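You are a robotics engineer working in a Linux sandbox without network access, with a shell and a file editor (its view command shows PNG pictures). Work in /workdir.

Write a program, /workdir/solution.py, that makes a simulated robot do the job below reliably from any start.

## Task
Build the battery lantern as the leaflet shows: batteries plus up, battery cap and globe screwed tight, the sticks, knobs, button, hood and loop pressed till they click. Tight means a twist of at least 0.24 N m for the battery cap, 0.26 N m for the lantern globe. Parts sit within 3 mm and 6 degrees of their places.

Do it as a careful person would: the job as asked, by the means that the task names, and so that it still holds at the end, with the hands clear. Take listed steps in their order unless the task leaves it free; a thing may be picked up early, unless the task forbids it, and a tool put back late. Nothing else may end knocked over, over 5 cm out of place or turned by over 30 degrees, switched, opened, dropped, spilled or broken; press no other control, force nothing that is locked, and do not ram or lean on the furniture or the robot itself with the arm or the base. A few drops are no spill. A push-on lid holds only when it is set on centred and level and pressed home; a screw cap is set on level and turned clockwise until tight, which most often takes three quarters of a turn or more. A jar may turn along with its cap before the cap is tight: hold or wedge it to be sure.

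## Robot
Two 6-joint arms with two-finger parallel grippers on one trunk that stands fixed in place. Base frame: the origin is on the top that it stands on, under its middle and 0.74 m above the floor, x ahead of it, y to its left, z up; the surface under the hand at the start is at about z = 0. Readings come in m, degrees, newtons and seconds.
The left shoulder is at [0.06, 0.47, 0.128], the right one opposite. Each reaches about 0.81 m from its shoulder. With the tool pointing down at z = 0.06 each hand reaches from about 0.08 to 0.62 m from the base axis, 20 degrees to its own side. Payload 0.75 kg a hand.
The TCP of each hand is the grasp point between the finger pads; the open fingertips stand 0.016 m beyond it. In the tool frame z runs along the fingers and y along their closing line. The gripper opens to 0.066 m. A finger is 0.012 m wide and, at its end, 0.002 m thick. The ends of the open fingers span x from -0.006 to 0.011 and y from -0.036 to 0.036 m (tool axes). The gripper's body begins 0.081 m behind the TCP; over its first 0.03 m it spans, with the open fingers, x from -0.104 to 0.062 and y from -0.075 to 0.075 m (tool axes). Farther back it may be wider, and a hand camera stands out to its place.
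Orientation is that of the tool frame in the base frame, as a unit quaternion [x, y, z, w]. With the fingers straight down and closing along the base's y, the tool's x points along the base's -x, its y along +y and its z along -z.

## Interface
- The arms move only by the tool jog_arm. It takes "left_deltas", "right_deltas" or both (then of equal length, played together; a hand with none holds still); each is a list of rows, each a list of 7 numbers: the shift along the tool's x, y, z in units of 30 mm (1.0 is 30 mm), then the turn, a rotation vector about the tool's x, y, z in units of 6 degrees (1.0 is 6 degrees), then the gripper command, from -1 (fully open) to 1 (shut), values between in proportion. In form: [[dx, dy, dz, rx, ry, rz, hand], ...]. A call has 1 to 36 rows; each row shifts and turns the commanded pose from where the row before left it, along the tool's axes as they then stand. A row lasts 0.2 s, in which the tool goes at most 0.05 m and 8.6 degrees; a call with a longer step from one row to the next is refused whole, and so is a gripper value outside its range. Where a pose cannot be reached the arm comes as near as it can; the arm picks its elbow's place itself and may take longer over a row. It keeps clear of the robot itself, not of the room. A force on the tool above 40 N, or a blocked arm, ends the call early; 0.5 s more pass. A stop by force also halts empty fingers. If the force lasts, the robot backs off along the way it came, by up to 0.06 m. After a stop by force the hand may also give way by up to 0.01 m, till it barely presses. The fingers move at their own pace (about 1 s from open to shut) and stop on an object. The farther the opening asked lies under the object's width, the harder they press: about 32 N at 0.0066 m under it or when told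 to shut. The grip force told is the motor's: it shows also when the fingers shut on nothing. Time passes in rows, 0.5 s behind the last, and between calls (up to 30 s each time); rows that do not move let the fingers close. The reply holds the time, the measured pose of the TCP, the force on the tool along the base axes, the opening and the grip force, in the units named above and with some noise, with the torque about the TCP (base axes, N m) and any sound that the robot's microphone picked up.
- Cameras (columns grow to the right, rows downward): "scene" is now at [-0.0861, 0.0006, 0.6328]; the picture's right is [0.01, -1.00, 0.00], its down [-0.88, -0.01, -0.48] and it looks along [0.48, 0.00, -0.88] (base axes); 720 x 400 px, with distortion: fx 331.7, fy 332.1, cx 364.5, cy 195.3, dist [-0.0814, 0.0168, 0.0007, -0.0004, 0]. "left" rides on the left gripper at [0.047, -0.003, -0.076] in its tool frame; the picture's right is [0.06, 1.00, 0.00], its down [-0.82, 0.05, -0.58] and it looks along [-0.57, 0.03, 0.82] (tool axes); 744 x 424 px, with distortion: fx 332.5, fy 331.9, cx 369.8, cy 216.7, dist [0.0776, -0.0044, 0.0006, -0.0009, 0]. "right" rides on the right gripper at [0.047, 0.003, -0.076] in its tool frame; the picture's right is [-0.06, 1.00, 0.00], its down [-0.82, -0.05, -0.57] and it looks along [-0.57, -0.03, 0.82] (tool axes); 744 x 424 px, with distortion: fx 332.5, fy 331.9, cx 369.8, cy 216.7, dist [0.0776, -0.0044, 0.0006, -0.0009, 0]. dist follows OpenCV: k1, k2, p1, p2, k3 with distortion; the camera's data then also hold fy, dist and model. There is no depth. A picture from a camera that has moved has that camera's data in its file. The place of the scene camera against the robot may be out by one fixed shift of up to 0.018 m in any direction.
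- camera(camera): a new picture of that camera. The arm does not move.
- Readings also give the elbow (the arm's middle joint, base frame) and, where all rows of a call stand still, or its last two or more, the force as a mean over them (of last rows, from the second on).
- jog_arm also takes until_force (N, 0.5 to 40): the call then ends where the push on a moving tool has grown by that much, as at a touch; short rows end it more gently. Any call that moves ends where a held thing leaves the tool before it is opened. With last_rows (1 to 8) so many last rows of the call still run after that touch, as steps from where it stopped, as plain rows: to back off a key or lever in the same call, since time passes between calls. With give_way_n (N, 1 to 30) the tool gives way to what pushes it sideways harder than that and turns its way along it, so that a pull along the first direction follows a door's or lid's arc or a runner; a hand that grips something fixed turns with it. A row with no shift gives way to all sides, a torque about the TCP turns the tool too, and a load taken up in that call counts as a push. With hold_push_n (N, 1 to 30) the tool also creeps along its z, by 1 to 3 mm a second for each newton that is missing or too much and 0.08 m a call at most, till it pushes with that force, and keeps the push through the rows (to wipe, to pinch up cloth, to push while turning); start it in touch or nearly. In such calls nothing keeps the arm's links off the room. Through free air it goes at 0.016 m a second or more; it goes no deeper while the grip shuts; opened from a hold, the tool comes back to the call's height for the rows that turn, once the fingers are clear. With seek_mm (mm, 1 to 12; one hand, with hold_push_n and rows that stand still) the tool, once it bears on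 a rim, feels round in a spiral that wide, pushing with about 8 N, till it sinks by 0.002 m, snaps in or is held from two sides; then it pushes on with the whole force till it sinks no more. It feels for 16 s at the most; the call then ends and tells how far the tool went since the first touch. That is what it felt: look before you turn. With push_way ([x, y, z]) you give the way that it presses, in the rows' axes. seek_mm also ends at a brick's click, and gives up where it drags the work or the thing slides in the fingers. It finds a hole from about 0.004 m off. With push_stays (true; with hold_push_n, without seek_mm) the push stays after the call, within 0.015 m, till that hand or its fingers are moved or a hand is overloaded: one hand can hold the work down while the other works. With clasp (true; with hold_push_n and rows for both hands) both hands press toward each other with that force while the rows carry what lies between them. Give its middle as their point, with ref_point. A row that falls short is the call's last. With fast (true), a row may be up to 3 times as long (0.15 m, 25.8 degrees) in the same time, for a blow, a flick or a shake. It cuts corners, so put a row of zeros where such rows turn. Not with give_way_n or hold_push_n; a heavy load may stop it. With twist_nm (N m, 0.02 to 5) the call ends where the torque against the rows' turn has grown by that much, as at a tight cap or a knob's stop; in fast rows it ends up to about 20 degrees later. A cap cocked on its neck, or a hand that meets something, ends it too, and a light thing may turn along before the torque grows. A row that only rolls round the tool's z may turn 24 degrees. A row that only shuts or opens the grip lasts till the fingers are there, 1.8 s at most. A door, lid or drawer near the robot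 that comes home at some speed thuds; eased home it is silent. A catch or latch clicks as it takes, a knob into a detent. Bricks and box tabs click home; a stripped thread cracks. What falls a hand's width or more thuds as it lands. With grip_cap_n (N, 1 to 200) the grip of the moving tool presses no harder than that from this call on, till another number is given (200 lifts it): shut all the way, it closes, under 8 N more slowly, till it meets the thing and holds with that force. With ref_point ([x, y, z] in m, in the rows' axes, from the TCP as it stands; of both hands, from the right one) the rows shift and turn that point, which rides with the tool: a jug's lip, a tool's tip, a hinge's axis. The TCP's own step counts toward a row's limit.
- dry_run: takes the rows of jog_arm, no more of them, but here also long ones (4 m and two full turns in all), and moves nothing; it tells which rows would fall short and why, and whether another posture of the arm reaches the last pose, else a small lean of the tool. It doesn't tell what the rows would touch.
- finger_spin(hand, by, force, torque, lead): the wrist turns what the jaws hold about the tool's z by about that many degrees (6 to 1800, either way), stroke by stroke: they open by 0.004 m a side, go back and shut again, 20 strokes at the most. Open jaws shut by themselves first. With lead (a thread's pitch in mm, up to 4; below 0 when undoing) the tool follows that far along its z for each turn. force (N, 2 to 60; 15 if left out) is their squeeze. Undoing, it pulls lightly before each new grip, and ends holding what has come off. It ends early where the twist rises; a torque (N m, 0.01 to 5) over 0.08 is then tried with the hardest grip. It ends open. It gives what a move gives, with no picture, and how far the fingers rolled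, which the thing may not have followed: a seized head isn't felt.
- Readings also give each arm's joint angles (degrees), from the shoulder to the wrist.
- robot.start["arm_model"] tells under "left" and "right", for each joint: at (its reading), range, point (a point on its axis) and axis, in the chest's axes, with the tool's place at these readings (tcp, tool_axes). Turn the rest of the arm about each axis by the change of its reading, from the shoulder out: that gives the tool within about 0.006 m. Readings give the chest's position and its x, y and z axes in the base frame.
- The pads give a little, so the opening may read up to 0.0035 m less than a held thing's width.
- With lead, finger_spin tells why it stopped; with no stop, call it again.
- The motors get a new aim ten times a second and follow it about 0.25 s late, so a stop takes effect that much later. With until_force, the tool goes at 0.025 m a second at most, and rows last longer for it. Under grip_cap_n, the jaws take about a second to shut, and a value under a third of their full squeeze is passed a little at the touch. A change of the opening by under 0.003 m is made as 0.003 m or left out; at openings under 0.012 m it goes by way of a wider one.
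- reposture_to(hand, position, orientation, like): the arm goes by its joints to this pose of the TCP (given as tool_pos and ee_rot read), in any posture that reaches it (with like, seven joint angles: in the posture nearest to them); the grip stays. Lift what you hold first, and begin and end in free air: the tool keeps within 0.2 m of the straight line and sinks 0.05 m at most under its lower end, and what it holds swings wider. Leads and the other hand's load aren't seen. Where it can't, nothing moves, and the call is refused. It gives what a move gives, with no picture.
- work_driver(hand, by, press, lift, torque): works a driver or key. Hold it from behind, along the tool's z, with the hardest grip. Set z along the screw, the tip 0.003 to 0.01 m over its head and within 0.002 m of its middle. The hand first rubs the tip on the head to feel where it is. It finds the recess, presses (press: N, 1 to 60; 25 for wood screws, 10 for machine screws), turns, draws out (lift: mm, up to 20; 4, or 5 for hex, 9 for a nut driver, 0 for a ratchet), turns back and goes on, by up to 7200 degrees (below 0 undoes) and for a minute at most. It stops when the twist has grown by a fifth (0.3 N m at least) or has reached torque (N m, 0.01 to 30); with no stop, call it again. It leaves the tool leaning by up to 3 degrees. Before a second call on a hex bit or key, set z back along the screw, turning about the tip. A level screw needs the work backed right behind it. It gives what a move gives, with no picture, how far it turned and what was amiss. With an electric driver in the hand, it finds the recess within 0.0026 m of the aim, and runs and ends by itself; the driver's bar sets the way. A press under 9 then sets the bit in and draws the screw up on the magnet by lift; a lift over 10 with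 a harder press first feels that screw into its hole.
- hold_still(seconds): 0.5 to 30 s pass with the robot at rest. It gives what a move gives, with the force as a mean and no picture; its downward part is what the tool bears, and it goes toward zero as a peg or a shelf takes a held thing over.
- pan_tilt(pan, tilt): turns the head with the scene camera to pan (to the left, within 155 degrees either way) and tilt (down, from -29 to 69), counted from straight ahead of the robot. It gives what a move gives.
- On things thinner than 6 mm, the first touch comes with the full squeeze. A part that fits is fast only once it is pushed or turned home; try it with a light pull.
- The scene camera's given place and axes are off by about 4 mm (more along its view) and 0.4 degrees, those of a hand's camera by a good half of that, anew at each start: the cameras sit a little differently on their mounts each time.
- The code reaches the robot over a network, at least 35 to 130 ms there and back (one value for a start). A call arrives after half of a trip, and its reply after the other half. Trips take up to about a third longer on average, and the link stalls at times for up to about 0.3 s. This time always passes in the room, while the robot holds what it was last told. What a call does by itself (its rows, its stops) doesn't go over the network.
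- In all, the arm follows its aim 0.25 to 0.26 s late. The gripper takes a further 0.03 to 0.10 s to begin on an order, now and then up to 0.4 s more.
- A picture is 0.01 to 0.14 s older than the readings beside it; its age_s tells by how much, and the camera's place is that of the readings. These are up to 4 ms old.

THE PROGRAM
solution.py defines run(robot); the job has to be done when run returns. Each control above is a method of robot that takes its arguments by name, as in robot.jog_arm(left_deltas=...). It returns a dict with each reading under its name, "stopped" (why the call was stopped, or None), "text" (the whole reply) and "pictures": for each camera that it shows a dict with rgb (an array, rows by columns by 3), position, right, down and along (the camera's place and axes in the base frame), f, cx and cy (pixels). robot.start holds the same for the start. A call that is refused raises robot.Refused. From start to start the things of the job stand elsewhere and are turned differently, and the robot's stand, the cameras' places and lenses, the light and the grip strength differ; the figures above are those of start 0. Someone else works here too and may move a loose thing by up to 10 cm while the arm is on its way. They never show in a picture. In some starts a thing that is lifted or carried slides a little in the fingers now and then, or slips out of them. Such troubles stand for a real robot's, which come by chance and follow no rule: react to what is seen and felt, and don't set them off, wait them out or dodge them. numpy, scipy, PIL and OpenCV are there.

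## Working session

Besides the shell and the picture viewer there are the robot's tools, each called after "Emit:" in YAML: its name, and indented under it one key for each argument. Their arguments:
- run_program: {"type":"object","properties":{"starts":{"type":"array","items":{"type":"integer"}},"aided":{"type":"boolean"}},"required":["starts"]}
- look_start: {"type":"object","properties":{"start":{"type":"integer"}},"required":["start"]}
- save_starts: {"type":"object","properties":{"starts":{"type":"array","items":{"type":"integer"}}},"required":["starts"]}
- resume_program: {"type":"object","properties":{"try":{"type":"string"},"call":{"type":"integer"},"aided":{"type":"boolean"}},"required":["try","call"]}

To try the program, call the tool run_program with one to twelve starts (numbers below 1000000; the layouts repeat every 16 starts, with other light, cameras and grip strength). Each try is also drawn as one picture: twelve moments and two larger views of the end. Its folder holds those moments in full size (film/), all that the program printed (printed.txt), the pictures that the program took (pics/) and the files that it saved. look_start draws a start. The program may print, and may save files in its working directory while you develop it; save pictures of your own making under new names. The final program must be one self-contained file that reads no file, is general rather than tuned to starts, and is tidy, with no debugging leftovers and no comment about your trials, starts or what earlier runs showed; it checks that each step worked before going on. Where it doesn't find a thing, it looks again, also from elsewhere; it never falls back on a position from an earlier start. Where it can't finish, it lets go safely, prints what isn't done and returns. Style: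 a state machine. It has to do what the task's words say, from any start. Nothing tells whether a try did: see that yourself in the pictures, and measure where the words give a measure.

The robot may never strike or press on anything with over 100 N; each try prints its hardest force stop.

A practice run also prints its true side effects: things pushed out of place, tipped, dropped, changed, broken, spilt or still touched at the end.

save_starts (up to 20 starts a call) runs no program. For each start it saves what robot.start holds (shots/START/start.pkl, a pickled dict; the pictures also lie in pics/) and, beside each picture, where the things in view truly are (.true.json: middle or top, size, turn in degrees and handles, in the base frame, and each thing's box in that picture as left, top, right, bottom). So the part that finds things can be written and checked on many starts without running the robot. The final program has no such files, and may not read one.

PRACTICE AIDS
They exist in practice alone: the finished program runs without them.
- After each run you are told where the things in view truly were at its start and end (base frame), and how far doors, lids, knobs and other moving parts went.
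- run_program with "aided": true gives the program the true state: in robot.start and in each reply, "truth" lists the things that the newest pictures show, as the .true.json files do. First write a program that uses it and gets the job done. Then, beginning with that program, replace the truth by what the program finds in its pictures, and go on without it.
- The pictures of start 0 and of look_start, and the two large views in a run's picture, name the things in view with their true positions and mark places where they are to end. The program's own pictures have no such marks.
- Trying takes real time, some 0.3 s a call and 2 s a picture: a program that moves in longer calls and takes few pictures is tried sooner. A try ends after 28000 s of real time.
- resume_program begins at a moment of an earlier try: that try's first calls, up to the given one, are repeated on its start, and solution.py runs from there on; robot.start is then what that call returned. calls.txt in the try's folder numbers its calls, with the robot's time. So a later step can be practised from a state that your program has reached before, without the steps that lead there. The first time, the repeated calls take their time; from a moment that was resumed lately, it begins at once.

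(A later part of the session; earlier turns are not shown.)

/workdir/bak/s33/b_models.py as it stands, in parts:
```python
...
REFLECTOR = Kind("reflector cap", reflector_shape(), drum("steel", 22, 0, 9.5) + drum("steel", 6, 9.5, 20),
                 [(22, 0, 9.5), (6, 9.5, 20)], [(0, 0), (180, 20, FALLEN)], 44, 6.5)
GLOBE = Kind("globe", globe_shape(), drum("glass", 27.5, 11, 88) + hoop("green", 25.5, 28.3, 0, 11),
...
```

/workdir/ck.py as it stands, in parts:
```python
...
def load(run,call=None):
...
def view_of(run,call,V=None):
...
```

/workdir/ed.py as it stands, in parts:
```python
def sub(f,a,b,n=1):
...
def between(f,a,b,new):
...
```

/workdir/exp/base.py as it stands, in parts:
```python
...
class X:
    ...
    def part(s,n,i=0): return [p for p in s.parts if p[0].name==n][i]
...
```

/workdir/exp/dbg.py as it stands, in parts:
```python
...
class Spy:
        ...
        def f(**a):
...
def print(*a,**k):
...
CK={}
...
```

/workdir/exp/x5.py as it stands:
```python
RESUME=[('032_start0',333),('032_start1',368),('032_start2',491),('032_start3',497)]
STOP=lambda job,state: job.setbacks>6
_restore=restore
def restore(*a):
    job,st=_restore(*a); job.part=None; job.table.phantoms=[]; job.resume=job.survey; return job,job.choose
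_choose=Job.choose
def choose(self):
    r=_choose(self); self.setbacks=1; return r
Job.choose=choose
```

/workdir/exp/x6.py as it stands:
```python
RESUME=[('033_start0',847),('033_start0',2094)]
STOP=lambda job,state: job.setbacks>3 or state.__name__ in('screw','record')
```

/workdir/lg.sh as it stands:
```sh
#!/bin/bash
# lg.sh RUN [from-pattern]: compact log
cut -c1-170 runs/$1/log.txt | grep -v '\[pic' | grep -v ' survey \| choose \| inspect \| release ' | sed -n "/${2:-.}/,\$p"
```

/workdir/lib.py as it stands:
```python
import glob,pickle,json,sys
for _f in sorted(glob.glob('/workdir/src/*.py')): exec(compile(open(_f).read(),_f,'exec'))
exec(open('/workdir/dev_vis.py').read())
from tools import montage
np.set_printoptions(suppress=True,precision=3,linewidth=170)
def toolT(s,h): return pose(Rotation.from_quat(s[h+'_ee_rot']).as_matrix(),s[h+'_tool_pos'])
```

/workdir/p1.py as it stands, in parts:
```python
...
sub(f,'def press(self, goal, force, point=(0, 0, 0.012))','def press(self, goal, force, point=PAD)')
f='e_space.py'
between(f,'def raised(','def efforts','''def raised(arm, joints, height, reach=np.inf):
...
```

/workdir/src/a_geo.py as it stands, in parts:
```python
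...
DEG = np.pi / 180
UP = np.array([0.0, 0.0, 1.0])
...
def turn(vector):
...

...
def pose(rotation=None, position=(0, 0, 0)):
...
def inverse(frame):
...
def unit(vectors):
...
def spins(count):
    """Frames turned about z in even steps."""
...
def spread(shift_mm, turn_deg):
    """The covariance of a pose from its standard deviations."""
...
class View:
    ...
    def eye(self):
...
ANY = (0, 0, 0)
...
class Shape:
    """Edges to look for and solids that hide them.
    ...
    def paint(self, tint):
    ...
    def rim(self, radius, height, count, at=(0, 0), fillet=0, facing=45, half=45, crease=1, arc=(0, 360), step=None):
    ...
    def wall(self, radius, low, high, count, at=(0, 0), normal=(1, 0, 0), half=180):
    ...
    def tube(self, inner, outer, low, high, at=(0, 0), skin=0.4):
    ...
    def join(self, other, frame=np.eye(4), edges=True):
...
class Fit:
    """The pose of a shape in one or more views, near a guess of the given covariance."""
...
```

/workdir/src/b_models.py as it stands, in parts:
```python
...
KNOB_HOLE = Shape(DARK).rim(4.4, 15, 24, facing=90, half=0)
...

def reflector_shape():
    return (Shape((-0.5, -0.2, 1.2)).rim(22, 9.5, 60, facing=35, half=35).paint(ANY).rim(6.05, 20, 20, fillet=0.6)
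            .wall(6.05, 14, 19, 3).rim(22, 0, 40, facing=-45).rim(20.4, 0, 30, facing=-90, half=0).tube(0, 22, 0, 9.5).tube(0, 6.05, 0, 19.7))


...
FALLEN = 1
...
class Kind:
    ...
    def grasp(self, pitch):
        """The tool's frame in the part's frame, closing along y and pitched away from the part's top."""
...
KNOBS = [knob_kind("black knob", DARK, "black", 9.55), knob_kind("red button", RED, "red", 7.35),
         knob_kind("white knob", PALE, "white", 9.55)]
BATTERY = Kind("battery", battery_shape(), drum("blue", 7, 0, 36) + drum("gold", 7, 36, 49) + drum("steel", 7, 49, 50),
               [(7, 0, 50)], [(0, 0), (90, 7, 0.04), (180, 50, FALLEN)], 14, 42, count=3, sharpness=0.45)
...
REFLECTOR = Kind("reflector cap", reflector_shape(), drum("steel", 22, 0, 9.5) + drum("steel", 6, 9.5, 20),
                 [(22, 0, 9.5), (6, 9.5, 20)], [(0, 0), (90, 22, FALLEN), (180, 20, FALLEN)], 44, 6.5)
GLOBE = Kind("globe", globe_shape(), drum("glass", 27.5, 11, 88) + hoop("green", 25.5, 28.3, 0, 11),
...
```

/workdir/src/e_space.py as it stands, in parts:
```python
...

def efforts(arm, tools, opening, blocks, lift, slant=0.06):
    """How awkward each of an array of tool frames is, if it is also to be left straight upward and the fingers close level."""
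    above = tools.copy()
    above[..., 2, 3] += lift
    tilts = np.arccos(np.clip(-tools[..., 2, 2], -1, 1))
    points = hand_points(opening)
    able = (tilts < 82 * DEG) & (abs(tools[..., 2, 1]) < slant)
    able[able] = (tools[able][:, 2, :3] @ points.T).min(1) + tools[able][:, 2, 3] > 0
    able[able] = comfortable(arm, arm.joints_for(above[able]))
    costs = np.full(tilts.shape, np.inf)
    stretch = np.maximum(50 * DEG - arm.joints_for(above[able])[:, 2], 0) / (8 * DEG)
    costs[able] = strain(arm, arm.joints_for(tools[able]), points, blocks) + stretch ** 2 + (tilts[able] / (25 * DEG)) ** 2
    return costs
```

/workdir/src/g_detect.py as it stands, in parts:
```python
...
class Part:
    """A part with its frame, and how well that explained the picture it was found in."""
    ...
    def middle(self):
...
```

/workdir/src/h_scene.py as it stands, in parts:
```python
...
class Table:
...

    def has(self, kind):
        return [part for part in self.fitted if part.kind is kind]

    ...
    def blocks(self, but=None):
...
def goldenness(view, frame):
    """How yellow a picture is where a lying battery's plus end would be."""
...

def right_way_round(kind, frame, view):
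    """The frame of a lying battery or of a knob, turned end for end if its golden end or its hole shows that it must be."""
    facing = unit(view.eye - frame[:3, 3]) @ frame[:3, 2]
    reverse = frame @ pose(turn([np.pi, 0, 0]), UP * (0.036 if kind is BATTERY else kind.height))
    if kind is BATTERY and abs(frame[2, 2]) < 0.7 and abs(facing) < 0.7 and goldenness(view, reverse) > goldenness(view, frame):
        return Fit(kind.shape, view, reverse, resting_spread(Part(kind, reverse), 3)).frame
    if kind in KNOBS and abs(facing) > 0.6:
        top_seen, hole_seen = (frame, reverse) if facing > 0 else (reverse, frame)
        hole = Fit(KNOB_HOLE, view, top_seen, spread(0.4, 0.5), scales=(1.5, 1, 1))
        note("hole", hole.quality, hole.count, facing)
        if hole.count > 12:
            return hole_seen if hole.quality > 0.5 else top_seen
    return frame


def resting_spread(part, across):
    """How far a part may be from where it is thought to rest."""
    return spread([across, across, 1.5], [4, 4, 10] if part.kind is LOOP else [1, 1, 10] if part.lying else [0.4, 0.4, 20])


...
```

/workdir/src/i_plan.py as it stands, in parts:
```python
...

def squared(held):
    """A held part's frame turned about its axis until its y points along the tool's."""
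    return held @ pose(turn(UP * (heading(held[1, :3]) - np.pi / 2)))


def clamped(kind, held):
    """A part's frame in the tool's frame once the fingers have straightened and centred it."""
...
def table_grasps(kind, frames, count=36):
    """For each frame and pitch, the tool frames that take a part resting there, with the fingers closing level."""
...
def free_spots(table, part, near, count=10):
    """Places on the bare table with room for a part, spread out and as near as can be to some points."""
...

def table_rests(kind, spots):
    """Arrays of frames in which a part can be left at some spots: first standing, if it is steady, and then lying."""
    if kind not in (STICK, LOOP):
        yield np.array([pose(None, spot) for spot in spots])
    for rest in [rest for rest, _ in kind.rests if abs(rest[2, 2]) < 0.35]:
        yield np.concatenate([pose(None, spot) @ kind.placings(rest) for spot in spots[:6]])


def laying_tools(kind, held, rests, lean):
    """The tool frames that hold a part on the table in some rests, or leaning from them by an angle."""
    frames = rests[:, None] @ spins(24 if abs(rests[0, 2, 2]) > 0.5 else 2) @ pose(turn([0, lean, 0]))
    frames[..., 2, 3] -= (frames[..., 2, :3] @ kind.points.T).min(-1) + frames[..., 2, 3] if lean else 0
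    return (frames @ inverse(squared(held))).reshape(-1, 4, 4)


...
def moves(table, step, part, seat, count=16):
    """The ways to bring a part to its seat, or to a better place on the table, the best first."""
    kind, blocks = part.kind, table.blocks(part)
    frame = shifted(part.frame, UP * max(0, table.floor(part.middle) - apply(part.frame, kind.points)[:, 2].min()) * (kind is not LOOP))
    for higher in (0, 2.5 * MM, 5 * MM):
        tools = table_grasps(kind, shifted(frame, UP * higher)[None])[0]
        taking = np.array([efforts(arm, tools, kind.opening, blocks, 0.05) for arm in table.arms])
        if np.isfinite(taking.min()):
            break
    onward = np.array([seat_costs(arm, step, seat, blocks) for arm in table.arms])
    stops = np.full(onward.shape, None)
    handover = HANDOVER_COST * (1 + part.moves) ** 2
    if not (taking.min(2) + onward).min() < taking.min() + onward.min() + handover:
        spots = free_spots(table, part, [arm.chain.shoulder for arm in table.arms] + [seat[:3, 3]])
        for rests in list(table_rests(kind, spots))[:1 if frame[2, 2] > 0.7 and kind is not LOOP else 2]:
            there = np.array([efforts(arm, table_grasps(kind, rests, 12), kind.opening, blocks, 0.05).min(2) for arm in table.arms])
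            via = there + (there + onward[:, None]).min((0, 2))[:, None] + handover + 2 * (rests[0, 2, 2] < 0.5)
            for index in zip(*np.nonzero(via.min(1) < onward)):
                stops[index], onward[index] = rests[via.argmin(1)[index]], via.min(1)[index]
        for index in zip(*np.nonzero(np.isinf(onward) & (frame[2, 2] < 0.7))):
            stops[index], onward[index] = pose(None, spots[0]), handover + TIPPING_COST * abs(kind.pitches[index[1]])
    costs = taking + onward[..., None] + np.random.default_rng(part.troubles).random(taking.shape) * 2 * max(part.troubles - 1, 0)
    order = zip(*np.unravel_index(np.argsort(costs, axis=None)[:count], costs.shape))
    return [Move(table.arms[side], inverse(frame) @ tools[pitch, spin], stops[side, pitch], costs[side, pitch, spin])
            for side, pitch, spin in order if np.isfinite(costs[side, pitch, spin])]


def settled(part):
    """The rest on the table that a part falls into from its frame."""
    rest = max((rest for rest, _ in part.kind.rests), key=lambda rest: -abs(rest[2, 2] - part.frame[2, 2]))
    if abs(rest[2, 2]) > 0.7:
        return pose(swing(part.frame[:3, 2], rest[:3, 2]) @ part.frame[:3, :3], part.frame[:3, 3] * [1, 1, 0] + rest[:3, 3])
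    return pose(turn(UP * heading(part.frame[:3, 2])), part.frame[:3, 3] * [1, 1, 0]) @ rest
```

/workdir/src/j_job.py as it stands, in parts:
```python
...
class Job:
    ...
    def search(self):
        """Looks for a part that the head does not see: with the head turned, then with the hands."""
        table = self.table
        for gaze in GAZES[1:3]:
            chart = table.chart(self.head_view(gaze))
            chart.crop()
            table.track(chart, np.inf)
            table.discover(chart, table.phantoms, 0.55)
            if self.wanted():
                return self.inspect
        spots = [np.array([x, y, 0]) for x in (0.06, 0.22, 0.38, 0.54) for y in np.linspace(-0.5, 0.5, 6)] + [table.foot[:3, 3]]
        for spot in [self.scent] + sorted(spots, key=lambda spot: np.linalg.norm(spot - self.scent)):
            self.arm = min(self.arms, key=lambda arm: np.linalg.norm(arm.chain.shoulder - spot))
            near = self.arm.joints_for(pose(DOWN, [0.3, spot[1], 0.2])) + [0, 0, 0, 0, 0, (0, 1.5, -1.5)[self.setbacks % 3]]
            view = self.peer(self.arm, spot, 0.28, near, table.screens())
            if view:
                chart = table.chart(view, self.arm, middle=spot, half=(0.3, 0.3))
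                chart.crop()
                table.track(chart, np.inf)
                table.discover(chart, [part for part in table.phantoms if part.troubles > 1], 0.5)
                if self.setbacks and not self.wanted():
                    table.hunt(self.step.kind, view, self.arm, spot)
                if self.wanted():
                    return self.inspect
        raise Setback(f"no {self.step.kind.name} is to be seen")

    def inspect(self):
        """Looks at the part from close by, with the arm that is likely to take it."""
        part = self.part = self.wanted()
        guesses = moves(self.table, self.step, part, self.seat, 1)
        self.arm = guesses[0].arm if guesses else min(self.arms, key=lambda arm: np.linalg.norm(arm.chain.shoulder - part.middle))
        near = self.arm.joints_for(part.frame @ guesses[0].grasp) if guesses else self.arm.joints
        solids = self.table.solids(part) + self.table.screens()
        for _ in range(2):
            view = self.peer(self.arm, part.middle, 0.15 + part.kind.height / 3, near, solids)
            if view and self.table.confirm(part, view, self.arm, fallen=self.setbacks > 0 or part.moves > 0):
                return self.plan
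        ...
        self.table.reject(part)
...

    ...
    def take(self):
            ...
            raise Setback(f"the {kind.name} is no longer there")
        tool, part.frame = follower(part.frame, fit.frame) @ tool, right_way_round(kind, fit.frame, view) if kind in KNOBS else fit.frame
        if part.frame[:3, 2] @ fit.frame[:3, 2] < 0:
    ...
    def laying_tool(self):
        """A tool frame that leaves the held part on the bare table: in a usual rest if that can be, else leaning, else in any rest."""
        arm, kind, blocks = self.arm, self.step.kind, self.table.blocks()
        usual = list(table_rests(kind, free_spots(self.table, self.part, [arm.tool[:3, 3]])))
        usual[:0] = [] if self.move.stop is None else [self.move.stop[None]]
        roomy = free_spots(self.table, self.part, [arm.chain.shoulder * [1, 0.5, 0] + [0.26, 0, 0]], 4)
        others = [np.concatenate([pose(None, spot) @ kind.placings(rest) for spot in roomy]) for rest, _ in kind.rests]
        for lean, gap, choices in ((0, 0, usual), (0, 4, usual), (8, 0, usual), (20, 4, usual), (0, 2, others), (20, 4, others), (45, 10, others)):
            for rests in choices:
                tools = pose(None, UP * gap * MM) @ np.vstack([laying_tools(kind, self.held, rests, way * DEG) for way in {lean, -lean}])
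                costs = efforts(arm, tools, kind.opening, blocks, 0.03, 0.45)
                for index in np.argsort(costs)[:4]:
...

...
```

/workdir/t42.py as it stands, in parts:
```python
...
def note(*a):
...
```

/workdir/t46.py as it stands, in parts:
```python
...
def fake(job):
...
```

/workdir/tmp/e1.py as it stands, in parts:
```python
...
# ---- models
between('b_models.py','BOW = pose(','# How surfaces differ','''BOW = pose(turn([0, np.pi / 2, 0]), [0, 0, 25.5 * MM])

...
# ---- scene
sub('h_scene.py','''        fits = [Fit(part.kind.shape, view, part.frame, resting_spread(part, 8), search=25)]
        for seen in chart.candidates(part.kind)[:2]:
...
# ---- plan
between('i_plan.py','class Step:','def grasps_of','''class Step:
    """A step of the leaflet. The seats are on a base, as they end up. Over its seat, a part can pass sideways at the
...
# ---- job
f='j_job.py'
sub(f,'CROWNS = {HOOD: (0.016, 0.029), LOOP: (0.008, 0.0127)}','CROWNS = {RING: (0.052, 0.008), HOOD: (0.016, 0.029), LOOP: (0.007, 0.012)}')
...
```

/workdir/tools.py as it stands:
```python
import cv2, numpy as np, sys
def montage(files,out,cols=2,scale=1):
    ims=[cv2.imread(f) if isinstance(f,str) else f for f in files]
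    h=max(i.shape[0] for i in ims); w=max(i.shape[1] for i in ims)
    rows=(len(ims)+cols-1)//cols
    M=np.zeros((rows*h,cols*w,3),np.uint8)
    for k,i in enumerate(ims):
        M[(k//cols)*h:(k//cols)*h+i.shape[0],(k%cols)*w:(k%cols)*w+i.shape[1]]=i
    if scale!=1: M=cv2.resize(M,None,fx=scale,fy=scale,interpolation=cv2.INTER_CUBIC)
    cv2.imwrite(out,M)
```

View /workdir/tmp/m.png

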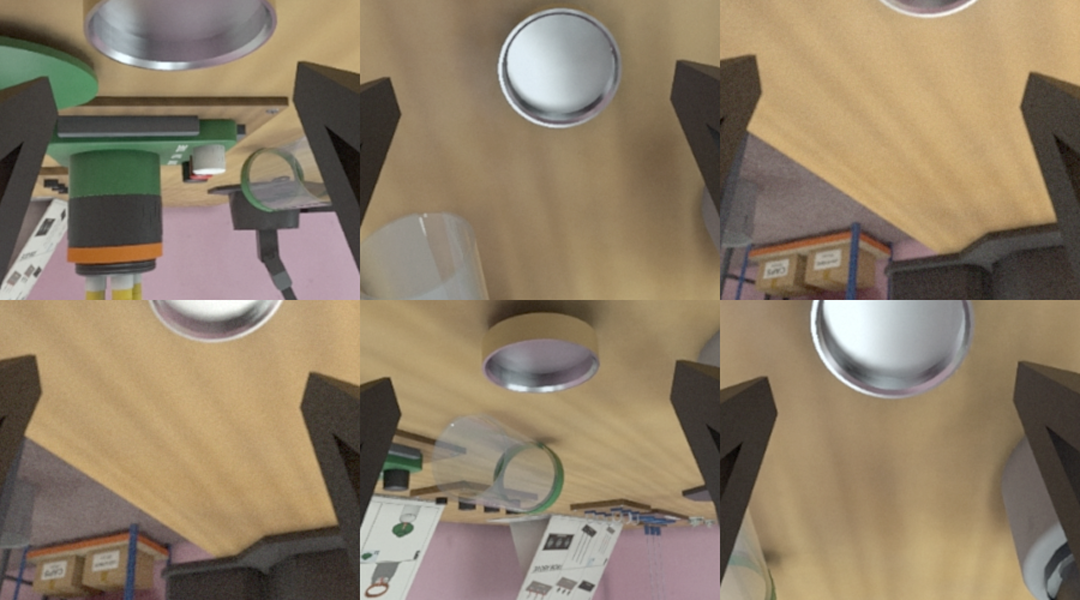

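```bash
cd /workdir && sed -n 1,16p ck.py; sed -n 23,28p ck.py; cat > t56.py <<'EOF'
import lib,ck,time
from ck import *
STUB=Shape(ANY).rim(6.05, 20, 20, fillet=0.6).wall(6.05, 14, 19, 3).tube(0, 6.05, 0, 19.7)
STUB2=Shape(ANY).rim(6.05, 20, 20, fillet=0.6)
for r in sorted(glob.glob('runs/031_*'))+['runs/033_start0','runs/036_start0']:
    r=r[5:]; CK,V=pickle.load(open(f'runs/{r}/ck.pkl','rb')); out=[]
    for c,b in CK.items():
        d=pickle.loads(b)
        if d['state'] in('plan','take') and d['part'] and d['part'][0]=='reflector cap' and (d['state']=='plan' or r<'033'):
            job,V=load(r,c)
            cs=[v['call'] for v in V]
            pc=max(x for x in cs if x<=c) if d['state']=='plan' else min(x for x in cs if x>c)
            view=view_of(r,pc,V); f=job.part.frame
            if f[2,2]>0: f=Fit(REFLECTOR.shape,view,f,resting_spread(job.part,3)).frame
            top=f if f[2,2]>0 else f@pose(turn([np.pi,0,0]),UP*0.0095)
            fit=Fit(STUB,view,top,spread(0.4,0.5),scales=(1.5,1,1))
            out.append((c,round(f[2,2]),round(unit(view.eye-f[:3,3])@top[:3,2],1),round(fit.quality,2),fit.count))
    print(r[:3],r[9:],*[' '.join(map(str,o))+' |' for o in out])
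EOF
python t56.py
```

```text
import pickle,types,numpy as np,glob,os,sys,json,cv2
from lib import *
def load(run,call=None):
    CK,V=pickle.load(open(f'/workdir/runs/{run}/ck.pkl','rb'))
    call=max(CK) if call is None else max(c for c in CK if c<=call)
    d=pickle.loads(CK[call]); st=pickle.load(open('/workdir/shots/0/start.pkl','rb'))
    robot=types.SimpleNamespace(start=st,Refused=Exception); job=Job(robot); K={k.name:k for k in KINDS}
    def P(p):
        if p is None: return None
        q=Part(K[p[0]],p[1],p[2]); q.moves,q.troubles=p[3:5]; return q
    for a,x in zip(job.arms,d['arms']): a.__dict__.update(x)
    job.table.__dict__.update(d['table']); job.__dict__.update(d['job'])
    for k,v in d['lists'].items(): setattr(job.table,k,[P(p) for p in v])
    job.arm=job.arms[d['arm']]; job.step=None if d['step'] is None else STEPS[d['step']]; job.part=P(d['part']) if d['pi'] is None else job.table.loose[d['pi']]
    job.move=d['move'] and Move(job.arms[d['move'][0]],*d['move'][1:]); job.state=d['state']; job.call=call
    return job,V
def view_of(run,call,V=None):
    f=picfile(run,call); j=json.load(open(f[:-4]+'.json')); j['rgb']=cv2.imread(f)[...,::-1]; v=View(j)
    for x in V or []:
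        if x['call']==call: v.frame,v.tool=x['frame'],x['tool']; v.screens=finger_screens(x['width'],v.tool); v.opening=x['width']
    return v
def pics(run,calls,out='/workdir/tmp/m.png',cols=2,scale=0.7,box=None):
031 48 606 1 1.0 0.96 26 | 607 1 0.9 0.92 26 |
031 49 507 1 0.9 0.65 26 | 508 1 0.9 0.68 26 |
031 51 685 1 1.0 0.78 26 | 686 1 0.9 0.91 26 |
031 52 526 1 0.8 0.92 26 | 527 1 0.9 0.77 26 |
031 54 556 1 0.9 0.88 26 | 557 1 0.9 0.87 26 |
031 56 552 1 1.0 0.89 26 | 553 1 0.9 0.92 26 |
031 57
031 58 589 1 1.0 0.63 26 | 590 1 0.9 0.77 26 |
031 59 762 1 1.0 0.74 26 | 763 1 0.9 0.75 26 |
031 60 624 1 1.0 1.0 26 | 629 1 1.0 0.86 26 |
031 61 586 1 1.0 1.0 26 | 587 1 1.0 1.0 26 |
031 63 531 1 1.0 0.99 26 | 532 1 0.9 0.92 26 |
033 0 2099 -1 1.0 0.32 26 | 2153 1 0.8 0.26 26 | 2190 -1 1.0 0.34 26 |
036 0 2099 -1 1.0 0.2 26 | 2135 -1 0.9 0.24 26 | 2170 -1 0.9 0.14 26 | 2210 -1 0.9 0.32 26 | 2246 -1 0.9 0.29 26 | 2271 -1 0.8 0.1 26 | 2303 0 0.6 0.15 26 | 2316 1 0.5 0.18 26 | 2387 1 0.9 0.2 26 |
```

```bash
cd /workdir && cat > tmp/p.py <<'EOF'
from ed import *
sub('b_models.py','[(0, 0), (90, 22, FALLEN), (180, 20, FALLEN)], 44, 6.5)','[(0, 0), (180, 20, FALLEN)], 44, 6.5)')
sub('b_models.py','''def reflector_shape():
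    return (Shape((-0.5, -0.2, 1.2)).rim(22, 9.5, 60, facing=35, half=35).paint(ANY).rim(6.05, 20, 20, fillet=0.6)
            .wall(6.05, 14, 19, 3).rim(22, 0, 40, facing=-45).rim(20.4, 0, 30, facing=-90, half=0).tube(0, 22, 0, 9.5).tube(0, 6.05, 0, 19.7))
''','''REFLECTOR_STUB = Shape(ANY).rim(6.05, 20, 20, fillet=0.6).wall(6.05, 14, 19, 3).tube(0, 6.05, 0, 19.7)


def reflector_shape():
    return (Shape((-0.5, -0.2, 1.2)).rim(22, 9.5, 60, facing=35, half=35).paint(ANY).rim(22, 0, 40, facing=-45)
            .rim(20.4, 0, 30, facing=-90, half=0).tube(0, 22, 0, 9.5).join(REFLECTOR_STUB, np.eye(4)))
''')
between('h_scene.py','def right_way_round(','def resting_spread','''def right_way_round(kind, frame, view):
    """A part's frame, turned end for end if a battery's golden end, a knob's hole or the reflector's stub shows that it must be."""
    facing = unit(view.eye - frame[:3, 3]) @ frame[:3, 2]
    reverse = frame @ pose(turn([np.pi, 0, 0]), UP * (0.036 if kind is BATTERY else kind.profile[0, 2]))
    if kind is BATTERY and abs(frame[2, 2]) < 0.7 and abs(facing) < 0.7 and goldenness(view, reverse) > goldenness(view, frame):
        return Fit(kind.shape, view, reverse, resting_spread(Part(kind, reverse), 3)).frame
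    if kind in KNOBS and abs(facing) > 0.6 or kind is REFLECTOR and abs(facing) > 0.4:
        top_seen, bottom_seen = (frame, reverse) if facing > 0 else (reverse, frame)
        mark = Fit(REFLECTOR_STUB if kind is REFLECTOR else KNOB_HOLE, view, top_seen, spread(0.4, 0.5), scales=(1.5, 1, 1))
        note("mark", mark.quality, mark.count, facing)
        if mark.count > 12:
            return top_seen if (mark.quality > 0.48) == (kind is REFLECTOR) else bottom_seen
    return frame


''')
sub('j_job.py','right_way_round(kind, fit.frame, view) if kind in KNOBS else fit.frame','fit.frame if kind is BATTERY else right_way_round(kind, fit.frame, view)')
sub('e_space.py','def efforts(arm, tools, opening, blocks, lift, slant=0.06):','def efforts(arm, tools, opening, blocks, lift, slant=0.06, tilt=82 * DEG):')
sub('e_space.py','able = (tilts < 82 * DEG) &','able = (tilts < tilt) &')
sub('j_job.py','''        for lean, gap, choices in ((0, 0, usual), (0, 4, usual), (8, 0, usual), (20, 4, usual), (0, 2, others), (20, 4, others), (45, 10, others)):
''','''        tipping = [(42, gap, others[:1]) for gap in (10, 30, 48, 66) if kind is REFLECTOR]
        for lean, gap, choices in [(0, 0, usual), (0, 4, usual), (8, 0, usual), (20, 4, usual), *tipping, (0, 2, others), (20, 4, others), (45, 10, others)]:
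''')
sub('j_job.py','costs = efforts(arm, tools, kind.opening, blocks, 0.03, 0.45)','costs = efforts(arm, tools, kind.opening, blocks, 0.03, 0.45, 95 * DEG)')
sub('j_job.py','''in a usual rest if that can be, else leaning, else in any rest."""''','''in a usual rest if that can be, else leaning, else in any rest.
        The reflector cannot lie on its side, so it is brought from its head to its feet by tipping it out just over the table."""''')
sub('i_plan.py','abs(kind.pitches[index[1]])','abs(kind.pitches[index[1]] + 10 * DEG)')
sub('i_plan.py','''    if abs(rest[2, 2]) > 0.7:''','''    if abs(rest[2, 2]) > 0.7:''')
EOF
PYTHONPATH=. python tmp/p.py; grep -n "def join" -A12 src/a_geo.py; python t54.py
```

```text
203:    def join(self, other, frame=np.eye(4), edges=True):
204-        if edges:
205-            rows, back = other.rows, frame[:3, :3].T
206-            moved = np.c_[apply(frame, rows[:, :3]), rows[:, 3:6] @ back, rows[:, 6:9] @ back, rows[:, 9:]]
207-            self.rows = np.vstack([self.rows, moved])
208-        self.solids += other.placed(frame)
209-        return self
210-
211-    def placed(self, frame):
212-        return [(frame @ local, kind, sizes) for local, kind, sizes in self.solids]
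213-
214-    def outline(self, eye):
215-        """Points, directions, weights and colour steps of all edges as they show from a place."""
852 [ 0.24 -0.22  0.02] -1.0 [('r', 150, 19), ('r', 150, 19), ('r', 150, 19), ('r', 150, 19), ('r', -135, 19), ('r', -135, 19)] 2.9
    ('laying', 0, 0, np.float64(3.014408114232907), np.float64(-0.297374874077786)) [110.   8. 127. -56.  53. -61.] 0.1
2099 [ 0.31 -0.2   0.01] -1.0 [('r', -135, 73), ('r', -135, 73), ('r', -135, 73), ('r', -135, 73), ('r', -135, 73), ('r', -135, 73)] 1.8
    ('laying', 42, 48, np.float64(17.367815448403352), np.float64(0.743144825477394)) [  10.   47.   88.   66.  116. -139.] 0.1
2135 [0.07 0.01 0.01] -0.99 [] 1.9
2190 [0.41 0.09 0.01] -1.0 [('l', -135, 82), ('l', -135, 83), ('l', -135, 83), ('l', -150, 87), ('l', -150, 87), ('l', -150, 87)] 2.0
    ('laying', 42, 48, np.float64(17.529008948971498), np.float64(0.7431448254773941)) [ -88.   35.  114.   53.  113. -156.] 0.1
```

```bash
cd /workdir && cat > tmp/p.py <<'EOF'
from ed import *
sub('i_plan.py','''def table_rests(''','''def home_ground(arm):
    """The point of the table where an arm has the most freedom."""
    return arm.chain.shoulder * [1, 0.5, 0] + [0.26, 0, 0]


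def table_rests(''')
sub('i_plan.py','''        spots = free_spots(table, part, [arm.chain.shoulder for arm in table.arms] + [seat[:3, 3]])
''','''        near = [home_ground(table.nearest_arm(part.middle))] if frame[2, 2] < -0.7 else [arm.chain.shoulder for arm in table.arms] + [seat[:3, 3]]
        spots = free_spots(table, part, near)
''')
sub('h_scene.py','''    def has(self, kind):''','''    def nearest_arm(self, point):
        return min(self.arms, key=lambda arm: np.linalg.norm(arm.chain.shoulder - point))

    def has(self, kind):''')
sub('j_job.py','min(self.arms, key=lambda arm: np.linalg.norm(arm.chain.shoulder - spot))','table.nearest_arm(spot)')
sub('j_job.py','min(self.arms, key=lambda arm: np.linalg.norm(arm.chain.shoulder - part.middle))','self.table.nearest_arm(part.middle)')
sub('j_job.py','[arm.chain.shoulder * [1, 0.5, 0] + [0.26, 0, 0]], 4)','[home_ground(arm)], 4)')
EOF
PYTHONPATH=. python tmp/p.py; python t54.py | cut -c1-150; python build.py exp/dbg.py exp/x5.py exp/x6.py
```

```text
852 [ 0.24 -0.22  0.02] -1.0 [('r', 150, 19), ('r', 150, 19), ('r', 150, 19), ('r', 150, 19), ('r', 150, 19), ('r', 150, 19)] 1.9
    ('laying', 0, 0, np.float64(2.9599819258014577), np.float64(-0.297374874077786)) [ 48.  39.  75. -27. 100. -39.] 0.1
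2099 [ 0.31 -0.2   0.01] -1.0 [('r', -135, 73), ('r', -135, 73), ('r', -135, 73), ('r', -135, 73), ('r', -135, 73), ('r', -135, 73)] 1.3
    ('laying', 42, 48, np.float64(17.367815448403352), np.float64(0.743144825477394)) [  10.   47.   88.   66.  116. -139.] 0.1
2135 [0.07 0.01 0.01] -0.99 [] 1.7
2190 [0.41 0.09 0.01] -1.0 [('l', -135, 82), ('l', -135, 83), ('l', -135, 83), ('l', -150, 87), ('l', -150, 87), ('l', -150, 87)] 1.8
    ('laying', 42, 48, np.float64(17.529008948971498), np.float64(0.7431448254773941)) [ -88.   35.  114.   53.  113. -156.] 0.1
```

Emit:
resume_program:
  try: "033_start0"
  call: 2094

```text
start 0: the program ran to its end; ended at 5489 s after 241 calls; force stops 0; side effects: none; picture: runs/037_start0/film.png
truly, at the start (base frame, m): battery middle [0.265, 0.136, 0.025], turned -92.0 degrees; battery middle [0.117, 0.061, 0.025], turned 13.0 degrees; battery middle [0.287, 0.203, 0.025], turned -106.0 degrees; seal ring middle [0.407, -0.18, 0.004], turned -34.0 degrees; reflector cap middle [0.273, -0.155, 0.01], turned -167.0 degrees; battery cap middle [0.121, -0.089, 0.023], turned -106.0 degrees; led stick middle [0.407, 0.268, 0.044], turned -90.0 degrees; led stick middle [0.407, 0.22, 0.044], turned -90.0 degrees; led stick middle [0.407, 0.172, 0.044], turned -90.0 degrees; lantern globe middle [0.189, 0.02, 0.028], turned -8.0 degrees; lantern hood middle [0.329, -0.369, 0.019], turned 7.0 degrees; carry loop middle [0.088, 0.31, 0.006], turned 2.0 degrees; black knob middle [0.153, 0.135, 0.008], turned 168.0 degrees; red button middle [0.344, 0.369, 0.008], turned -72.0 degrees; white knob middle [0.334, 0.102, 0.008], turned 27.0 degrees; lantern foot middle [0.315, -0.03, 0.03], turned -90.0 degrees
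truly, at the end (base frame, m): seal ring middle [0.332, -0.03, 0.079], turned -120.0 degrees; reflector cap middle [0.422, -0.282, 0.012], turned -8.0 degrees; battery cap middle [0.331, -0.03, 0.069], turned 165.0 degrees; led stick middle [0.328, -0.042, 0.116], turned -112.0 degrees; led stick middle [0.321, -0.02, 0.116], turned -89.0 degrees; led stick middle [0.345, -0.026, 0.118], turned -102.0 degrees; lantern globe middle [0.189, 0.02, 0.028], turned -8.0 degrees; lantern hood middle [0.371, -0.135, 0.019], turned -11.0 degrees; carry loop middle [0.088, 0.31, 0.006], turned 2.0 degrees; black knob middle [0.275, -0.003, 0.028], turned -44.0 degrees; red button middle [0.275, -0.031, 0.028], turned -111.0 degrees; white knob middle [0.276, -0.059, 0.028], turned 163.0 degrees; wire loop middle [0.289, 0.526, 0.024], turned -90.0 degrees; wire loop middle [0.341, 0.524, 0.024], turned -90.0 degrees; wire loop middle [0.289, 0.479, 0.024], turned -90.0 degrees; wire loop middle [0.289, 0.571, 0.024], turned -90.0 degrees
truly, parts that move: brown kit box left back ear turns from 90 (shut) to 0 (open) degrees: 0 at the start, 0 to 0 on the way, 0 at the end; brown kit box left side turns from 90 (shut) to 0 (open) degrees: -0 at the start, -0 to -0 on the way, -0 at the end; brown kit box left front ear turns from 90 (shut) to 0 (open) degrees: -0 at the start, -0 to -0 on the way, -0 at the end
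Setback in take: the reflector cap is no longer there
Setback in plan: no way to take the reflector cap
Setback in search: no reflector cap is to be seen
```

```bash
cd /workdir && for r in 037; do ./lg.sh ${r}_start0 | grep -v "      v \|dry_run\|^   confirm" | cut -c1-120 | head -50; echo; done
```

```text
   resumed 033_start0 2094 5030.0 5030.0
   other 0.77 89 -1.0
   other 0.77 89 -1.0
   mark 0.0938 26 -0.96
2099 t=5040 cpu=5 plan reflector cap
   plan right pitch -135.0 cost 72.61 at [ 0.31 -0.2   0.01] False [ 0.32 -0.24  0.  ]
2100 t=5040 cpu=7 take reflector cap
   hover 0.67 84 [-1.4 -0.9  0.2  0.   0.   0.1] [ 313.35 -200.2    16.7 ]
   mark 0.21 26 -0.96
   at grasp [ 0.1 -0.6  1.  -0.1  0.1 -0.2] [ 0.09  0.06  0.01  0.52 -0.01 -0.58]
   width 0.0427
2109 t=5056 cpu=7 review reflector cap
   held 0.66 79 [-1.1 -0.1  1.1 -0.1  0.2 -0. ] 0.0427
2110 t=5056 cpu=7 put_down reflector cap
   laying 42 48 18.06 0.74
   put down [ 0.3 -0.   5.5 -0.  -0.2  0.2] [ 0.38 -0.24  0.01]
   other 0.36 88 -1.0
   other 0.41 88 -1.0
   other 0.74 90 -1.0
   other 0.73 90 -1.0
   mark 0.0818 26 -0.96
2127 t=5087 cpu=13 plan reflector cap
   plan right pitch -135.0 cost 72.58 at [ 0.42 -0.28  0.01] False [ 0.32 -0.24  0.  ]
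2128 t=5087 cpu=14 take reflector cap
   hover 0.38 82 [ 1.8 -1.7 -0.7 -0.  -0.  -0. ] [ 424.43 -280.84   19.01]
!! Setback in take: the reflector cap is no longer there
2130 t=5093 cpu=15 recover reflector cap
   other 0.58 70 -0.99
   other 0.51 70 -1.0
   other 0.52 70 -1.0
   other 0.54 70 -1.0
   not there reflector cap [ 0.42 -0.28  0.01] 0.66
2142 t=5116 cpu=22 search reflector cap
   hunt 0.38 48 [0.3  0.02 0.02] -1.0
   hunt 0.38 83 [0.49 0.23 0.01] -1.0
   hunt 0.25 90 [0.49 0.05 0.01] -1.0
   rebased [ 0.61 -0.86  2.34 -0.75 -1.39  0.95]
   hunt 0.39 62 [0.3  0.01 0.02] -1.0
   hunt 0.68 22 [0.5  0.24 0.01] 1.0
   hunt 0.31 97 [0.49 0.06 0.01] -1.0
   hunt 0.55 52 [ 0.27 -0.01  0.02] 1.0
   hunt 0.55 52 [ 0.27 -0.01  0.02] 1.0
   hunt 0.36 84 [0.3  0.02 0.02] -1.0
   hunt 0.34 105 [0.36 0.16 0.01] 1.0
   hunt 0.63 43 [ 0.28 -0.03  0.02] 1.0
   hunt 0.36 99 [0.38 0.14 0.01] -1.0
   hunt 0.33 105 [0.36 0.16 0.01] 1.0
   hunt 0.29 98 [ 0.28 -0.02  0.03] -1.0
   hunt 0.21 95 [ 0.38 -0.1   0.02] 1.0
   hunt 0.49 39 [0.5  0.23 0.01] 1.0
```

```bash
cd /workdir && cat > tmp/p.py <<'EOF'
from ed import *
sub('b_models.py','[(0, 0), (180, 20, FALLEN)], 44, 6.5)','[(0, 0), (146.7, 20, FALLEN), (180, 20, FALLEN)], 44, 6.5)')
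sub('e_space.py','def efforts(arm, tools, opening, blocks, lift, slant=0.06, tilt=82 * DEG):','def efforts(arm, tools, opening, blocks, lift, slant=0.06):')
sub('e_space.py','able = (tilts < tilt) &','able = (tilts < 82 * DEG) &')
sub('j_job.py','0.03, 0.45, 95 * DEG)','0.03, 0.45)')
sub('j_job.py','tipping = [(42, gap, others[:1]) for gap in (10, 30, 48, 66) if kind is REFLECTOR]','tipping = [(lean, 0, others[:1]) for lean in (30, 38, 45) if kind is REFLECTOR]')
sub('j_job.py','''else in any rest.
        The reflector cannot lie on its side, so it is brought from its head to its feet by tipping it out just over the table."""''','''else in any rest."""''')
sub('j_job.py','(0, 2, others), (20, 4, others)','(0, 0, others), (20, 4, others)')
sub('i_plan.py','spins(24 if abs(rests[0, 2, 2]) > 0.5 else 2)','spins(24 if abs(rests[0, 2, 2]) > 0.95 else 2)')
sub('i_plan.py','    if abs(rest[2, 2]) > 0.7:','    if abs(rest[2, 2]) > 0.95:')
EOF
PYTHONPATH=. python tmp/p.py; cat >> t54.py <<'EOF'
job,V=load('033_start0',2099); fake(job); p=job.part; p.frame=pose(turn(UP*1.0),[.32,-.24,0])@REFLECTOR.rests[1][0]; lib.note=lambda *a:None
ms=lib.moves(job.table,job.step,p,job.seat); print([(m.arm.side[0],round(np.arctan2(m.grasp[2,0],-m.grasp[2,2])*57.3),round(m.cost)) for m in ms[:6]])
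m=ms[0]; job.move=m; job.arm=m.arm; job.held=lib.clamped(job.step.kind,lib.inverse(m.grasp)); job.table.loose.remove(p)
lib.note=lambda *a:print(a); job.laying_tool()
EOF
python t54.py | cut -c1-150; python build.py exp/dbg.py exp/x5.py exp/x6.py
```

```text
852 [ 0.24 -0.22  0.02] -1.0 [('r', 150, 19), ('r', 150, 19), ('r', 150, 19), ('r', 150, 19), ('r', 150, 19), ('r', 150, 19)] 1.8
    ('laying', 0, 0, np.float64(2.9599819258014577), np.float64(-0.297374874077786)) [ 48.  39.  75. -27. 100. -39.] 0.0
2099 [ 0.31 -0.2   0.01] -1.0 [('r', -135, 73), ('r', -135, 73), ('r', -135, 73), ('r', -135, 73), ('r', -135, 73), ('r', -135, 73)] 1.4
    ('laying', 0, 0, np.float64(0.22104787910015103), np.float64(-0.8358073613682699)) [ 39.   6. 120.   2.  65.   8.] 0.1
2135 [0.07 0.01 0.01] -0.99 [] 1.4
2190 [0.41 0.09 0.01] -1.0 [('l', -135, 82), ('l', -135, 83), ('l', -135, 83), ('l', -150, 87), ('l', -150, 87), ('l', -150, 87)] 1.4
    ('laying', 0, 0, np.float64(0.21941807844332187), np.float64(-0.8358073613682698)) [-56.   5. 122.   1.  65.   4.] 0.1
[('r', -115, 60), ('r', -125, 64), ('r', -135, 69), ('r', -150, 76), ('r', -165, 85), ('r', 150, 88)]
('laying', 0, 0, np.float64(1.608951599072883), np.float64(-0.8358073613682703))
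```

```bash
cd /workdir && cat > t55.py <<'EOF'
import lib,ck,time
from ck import *
from t46 import fake,Got
job,V=load('033_start0',2099); fake(job); p=job.part; lib.note=lambda *a:None
for yaw in (0,1,2,3,4,5):
    p.frame=pose(turn(UP*yaw),[.32,-.24,0])@REFLECTOR.rests[1][0]
    k=p.kind; bl=job.table.blocks(p); tools=lib.table_grasps(k,p.frame[None])[0]
    tk=np.array([lib.efforts(a,tools,k.opening,bl,0.05) for a in job.arms]).min((0,2))
    print(yaw,[(round(a/DEG),round(c,1)) for a,c in zip(k.pitches,tk) if np.isfinite(c) and abs(a)<130*DEG])
print([(q.kind.name,q.middle.round(2)) for q in job.table.loose])
EOF
python t55.py | sed 's/np.float64//g'
```

```text
0 [(-115, (1.6)), (-100, (5.0)), (90, (6.3)), (100, (4.3)), (115, (2.3)), (-125, (0.8)), (120, (1.9)), (125, (1.5))]
1 [(-115, (2.1)), (-125, (0.8))]
2 [(-115, (1.7)), (-100, (6.9)), (90, (7.1)), (100, (4.3)), (115, (2.2)), (-125, (0.8)), (120, (1.7)), (125, (1.3))]
3 [(-115, (1.8)), (-100, (5.0)), (90, (6.2)), (100, (4.0)), (115, (1.9)), (-125, (1.0)), (120, (1.4)), (125, (1.0))]
4 [(-125, (1.5)), (120, (1.2)), (125, (0.8))]
5 [(-115, (1.7)), (-100, (5.0)), (90, (6.1)), (100, (4.0)), (115, (2.0)), (-125, (0.9)), (120, (1.5)), (125, (1.0))]
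[('globe', array([0.19, 0.02, 0.03])), ('carry loop', array([0.09, 0.31, 0.01])), ('reflector cap', array([ 0.32, -0.25,  0.01])), ('hood', array([ 0.37, -0.14,  0.02]))]
```

```bash
cd /workdir && cat > tmp/p.py <<'EOF'
from ed import *
sub('j_job.py','costs = efforts(arm, tools, kind.opening, blocks, 0.03, 0.45)','costs = efforts(arm, tools, kind.opening, blocks, 0.03, 0.45) + whims(self.part.moves, len(tools))')
sub('i_plan.py','np.random.default_rng(part.troubles).random(taking.shape) * 2 * max(part.troubles - 1, 0)','whims(part.troubles, taking.shape)')
sub('i_plan.py','''def squared(held):''','''def whims(failures, shape):
    """Chance costs that grow with the number of failures, so that the same choice is not made again and again."""
    return np.random.default_rng(failures).random(shape) * 2 * max(failures - 1, 0)


def squared(held):''')
EOF
PYTHONPATH=. python tmp/p.py; python t54.py | cut -c1-150 | tail -3; python build.py exp/dbg.py exp/x5.py exp/x6.py
```

```text
    ('laying', 0, 0, np.float64(0.21941807844332187), np.float64(-0.8358073613682698)) [-56.   5. 122.   1.  65.   4.] 0.1
[('r', -115, 60), ('r', -125, 64), ('r', -135, 69), ('r', -150, 76), ('r', -165, 85), ('r', 150, 88)]
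('laying', 0, 0, np.float64(1.608951599072883), np.float64(-0.8358073613682703))
```

Emit:
resume_program:
  try: "033_start0"
  call: 2094

```text
start 0: the program ran to its end; ended at 5541 s after 197 calls; force stops 0; side effects: none; picture: runs/038_start0/film.png
truly, at the start (base frame, m): battery middle [0.265, 0.136, 0.025], turned -92.0 degrees; battery middle [0.117, 0.061, 0.025], turned 13.0 degrees; battery middle [0.287, 0.203, 0.025], turned -106.0 degrees; seal ring middle [0.407, -0.18, 0.004], turned -34.0 degrees; reflector cap middle [0.273, -0.155, 0.01], turned -167.0 degrees; battery cap middle [0.121, -0.089, 0.023], turned -106.0 degrees; led stick middle [0.407, 0.268, 0.044], turned -90.0 degrees; led stick middle [0.407, 0.22, 0.044], turned -90.0 degrees; led stick middle [0.407, 0.172, 0.044], turned -90.0 degrees; lantern globe middle [0.189, 0.02, 0.028], turned -8.0 degrees; lantern hood middle [0.329, -0.369, 0.019], turned 7.0 degrees; carry loop middle [0.088, 0.31, 0.006], turned 2.0 degrees; black knob middle [0.153, 0.135, 0.008], turned 168.0 degrees; red button middle [0.344, 0.369, 0.008], turned -72.0 degrees; white knob middle [0.334, 0.102, 0.008], turned 27.0 degrees; lantern foot middle [0.315, -0.03, 0.03], turned -90.0 degrees
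truly, at the end (base frame, m): seal ring middle [0.332, -0.03, 0.079], turned -120.0 degrees; reflector cap middle [0.276, -0.283, 0.012], turned 64.0 degrees; battery cap middle [0.331, -0.03, 0.069], turned 165.0 degrees; led stick middle [0.328, -0.042, 0.116], turned -112.0 degrees; led stick middle [0.321, -0.02, 0.116], turned -89.0 degrees; led stick middle [0.345, -0.026, 0.118], turned -102.0 degrees; lantern globe middle [0.189, 0.02, 0.028], turned -8.0 degrees; lantern hood middle [0.371, -0.135, 0.019], turned -11.0 degrees; carry loop middle [0.088, 0.31, 0.006], turned 2.0 degrees; black knob middle [0.275, -0.003, 0.028], turned -44.0 degrees; red button middle [0.275, -0.031, 0.028], turned -111.0 degrees; white knob middle [0.276, -0.059, 0.028], turned 163.0 degrees; wire loop middle [0.289, 0.526, 0.024], turned -90.0 degrees; wire loop middle [0.289, 0.479, 0.024], turned -90.0 degrees; wire loop middle [0.341, 0.524, 0.024], turned -90.0 degrees; wire loop middle [0.289, 0.571, 0.024], turned -90.0 degrees
truly, parts that move: brown kit box left back ear turns from 90 (shut) to 0 (open) degrees: 0 at the start, 0 to 0 on the way, 0 at the end; brown kit box left side turns from 90 (shut) to 0 (open) degrees: -0 at the start, -0 to -0 on the way, -0 at the end; brown kit box left front ear turns from 90 (shut) to 0 (open) degrees: -0 at the start, -0 to -0 on the way, -0 at the end
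Setback in search: no reflector cap is to be seen
```

```bash
cd /workdir && for r in 038; do ./lg.sh ${r}_start0 | grep -v "      v \|dry_run\|^   confirm\|hunt\|at grasp\|width" | cut -c1-120 | head -70; echo; done
```

```text
   resumed 033_start0 2094 5030.0 5030.0
   other 0.78 91 -0.84
   other 0.76 92 -0.84
   mark 0.18 26 -0.94
2099 t=5040 cpu=8 plan reflector cap
   plan right pitch -100.0 cost 56.52 at [ 0.32 -0.2   0.01] False [ 0.32 -0.24  0.  ]
2100 t=5040 cpu=9 take reflector cap
   hover 0.45 95 [-0.6 -0.1 -0.5 -0.1  0.1 -2.1] [ 311.59 -201.58   17.77]
   mark 0.21 26 -0.64
2110 t=5059 cpu=10 review reflector cap
   held 0.61 87 [ 0.3 -0.  -1.7 -1.1 26.3  0.3] 0.0427
2111 t=5059 cpu=10 put_down reflector cap
   laying 0 0 0.67 -0.84
   put down [ 0.8  0.5 -0.6  0.2 -0.1  0. ] [ 0.28 -0.28  0.01]
   other 0.96 70 -1.0
   other 0.96 70 -1.0
   mark 0.1 20 -1.0
2126 t=5079 cpu=16 plan reflector cap
   plan right pitch -135.0 cost 81.46 at [ 0.29 -0.28  0.01] False [ 0.32 -0.24  0.  ]
2127 t=5079 cpu=17 take reflector cap
   hover 0.73 83 [-0.5  0.4 -0.8 -0.1  0.1  0.1] [ 285.02 -276.7    19.93]
   mark 0.17 26 -0.97
2136 t=5095 cpu=18 review reflector cap
   held 0.56 79 [-0.9  0.   0.2  0.2  1.4 -0.1] 0.043
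2137 t=5095 cpu=18 put_down reflector cap
   laying 0 0 0.17 -0.84
   put down [ 0.6  0.5 -0.5  0.2 -0.1  0.1] [ 0.28 -0.2   0.01]
   other 0.89 70 -1.0
   other 0.89 70 -1.0
   mark 0.24 20 -1.0
2153 t=5118 cpu=25 plan reflector cap
   plan right pitch -135.0 cost 96.55 at [ 0.28 -0.19  0.01] False [ 0.32 -0.24  0.  ]
2154 t=5118 cpu=26 take reflector cap
   hover 0.63 84 [-0.3  0.8 -0.7  0.1 -0.   0.1] [ 283.83 -193.37   19.8 ]
   mark 0.0075 26 -0.96
2165 t=5142 cpu=27 review reflector cap
   held 0.59 79 [-0.4  0.1  0.4  0.1 -2.1 -0. ] 0.0425
2166 t=5142 cpu=27 put_down reflector cap
   laying 0 0 0.49 -0.84
   put down [-0.1  0.5 -0.8 -0.1  0.1  0.3] [ 0.28 -0.28  0.01]
   other 0.54 96 -0.83
   other 0.56 94 -0.83
   other 0.61 97 -0.84
   other 0.61 97 -0.84
   not there reflector cap [ 0.28 -0.28  0.01] 1
2186 t=5184 cpu=38 search reflector cap
   rebased [ 3.02  0.19  1.66 -1.95 -2.    2.84]
   >> 2275 jog_arm left hand out of reach, approached as far as the arm can: row 6 (row 6: the arm would meet the robot'
   rebased [-15.57  -0.57   0.7    2.48   0.01 -14.57]
!! Setback in search: no reflector cap is to be seen
2291 t=5541 cpu=252 recover reflector cap
```

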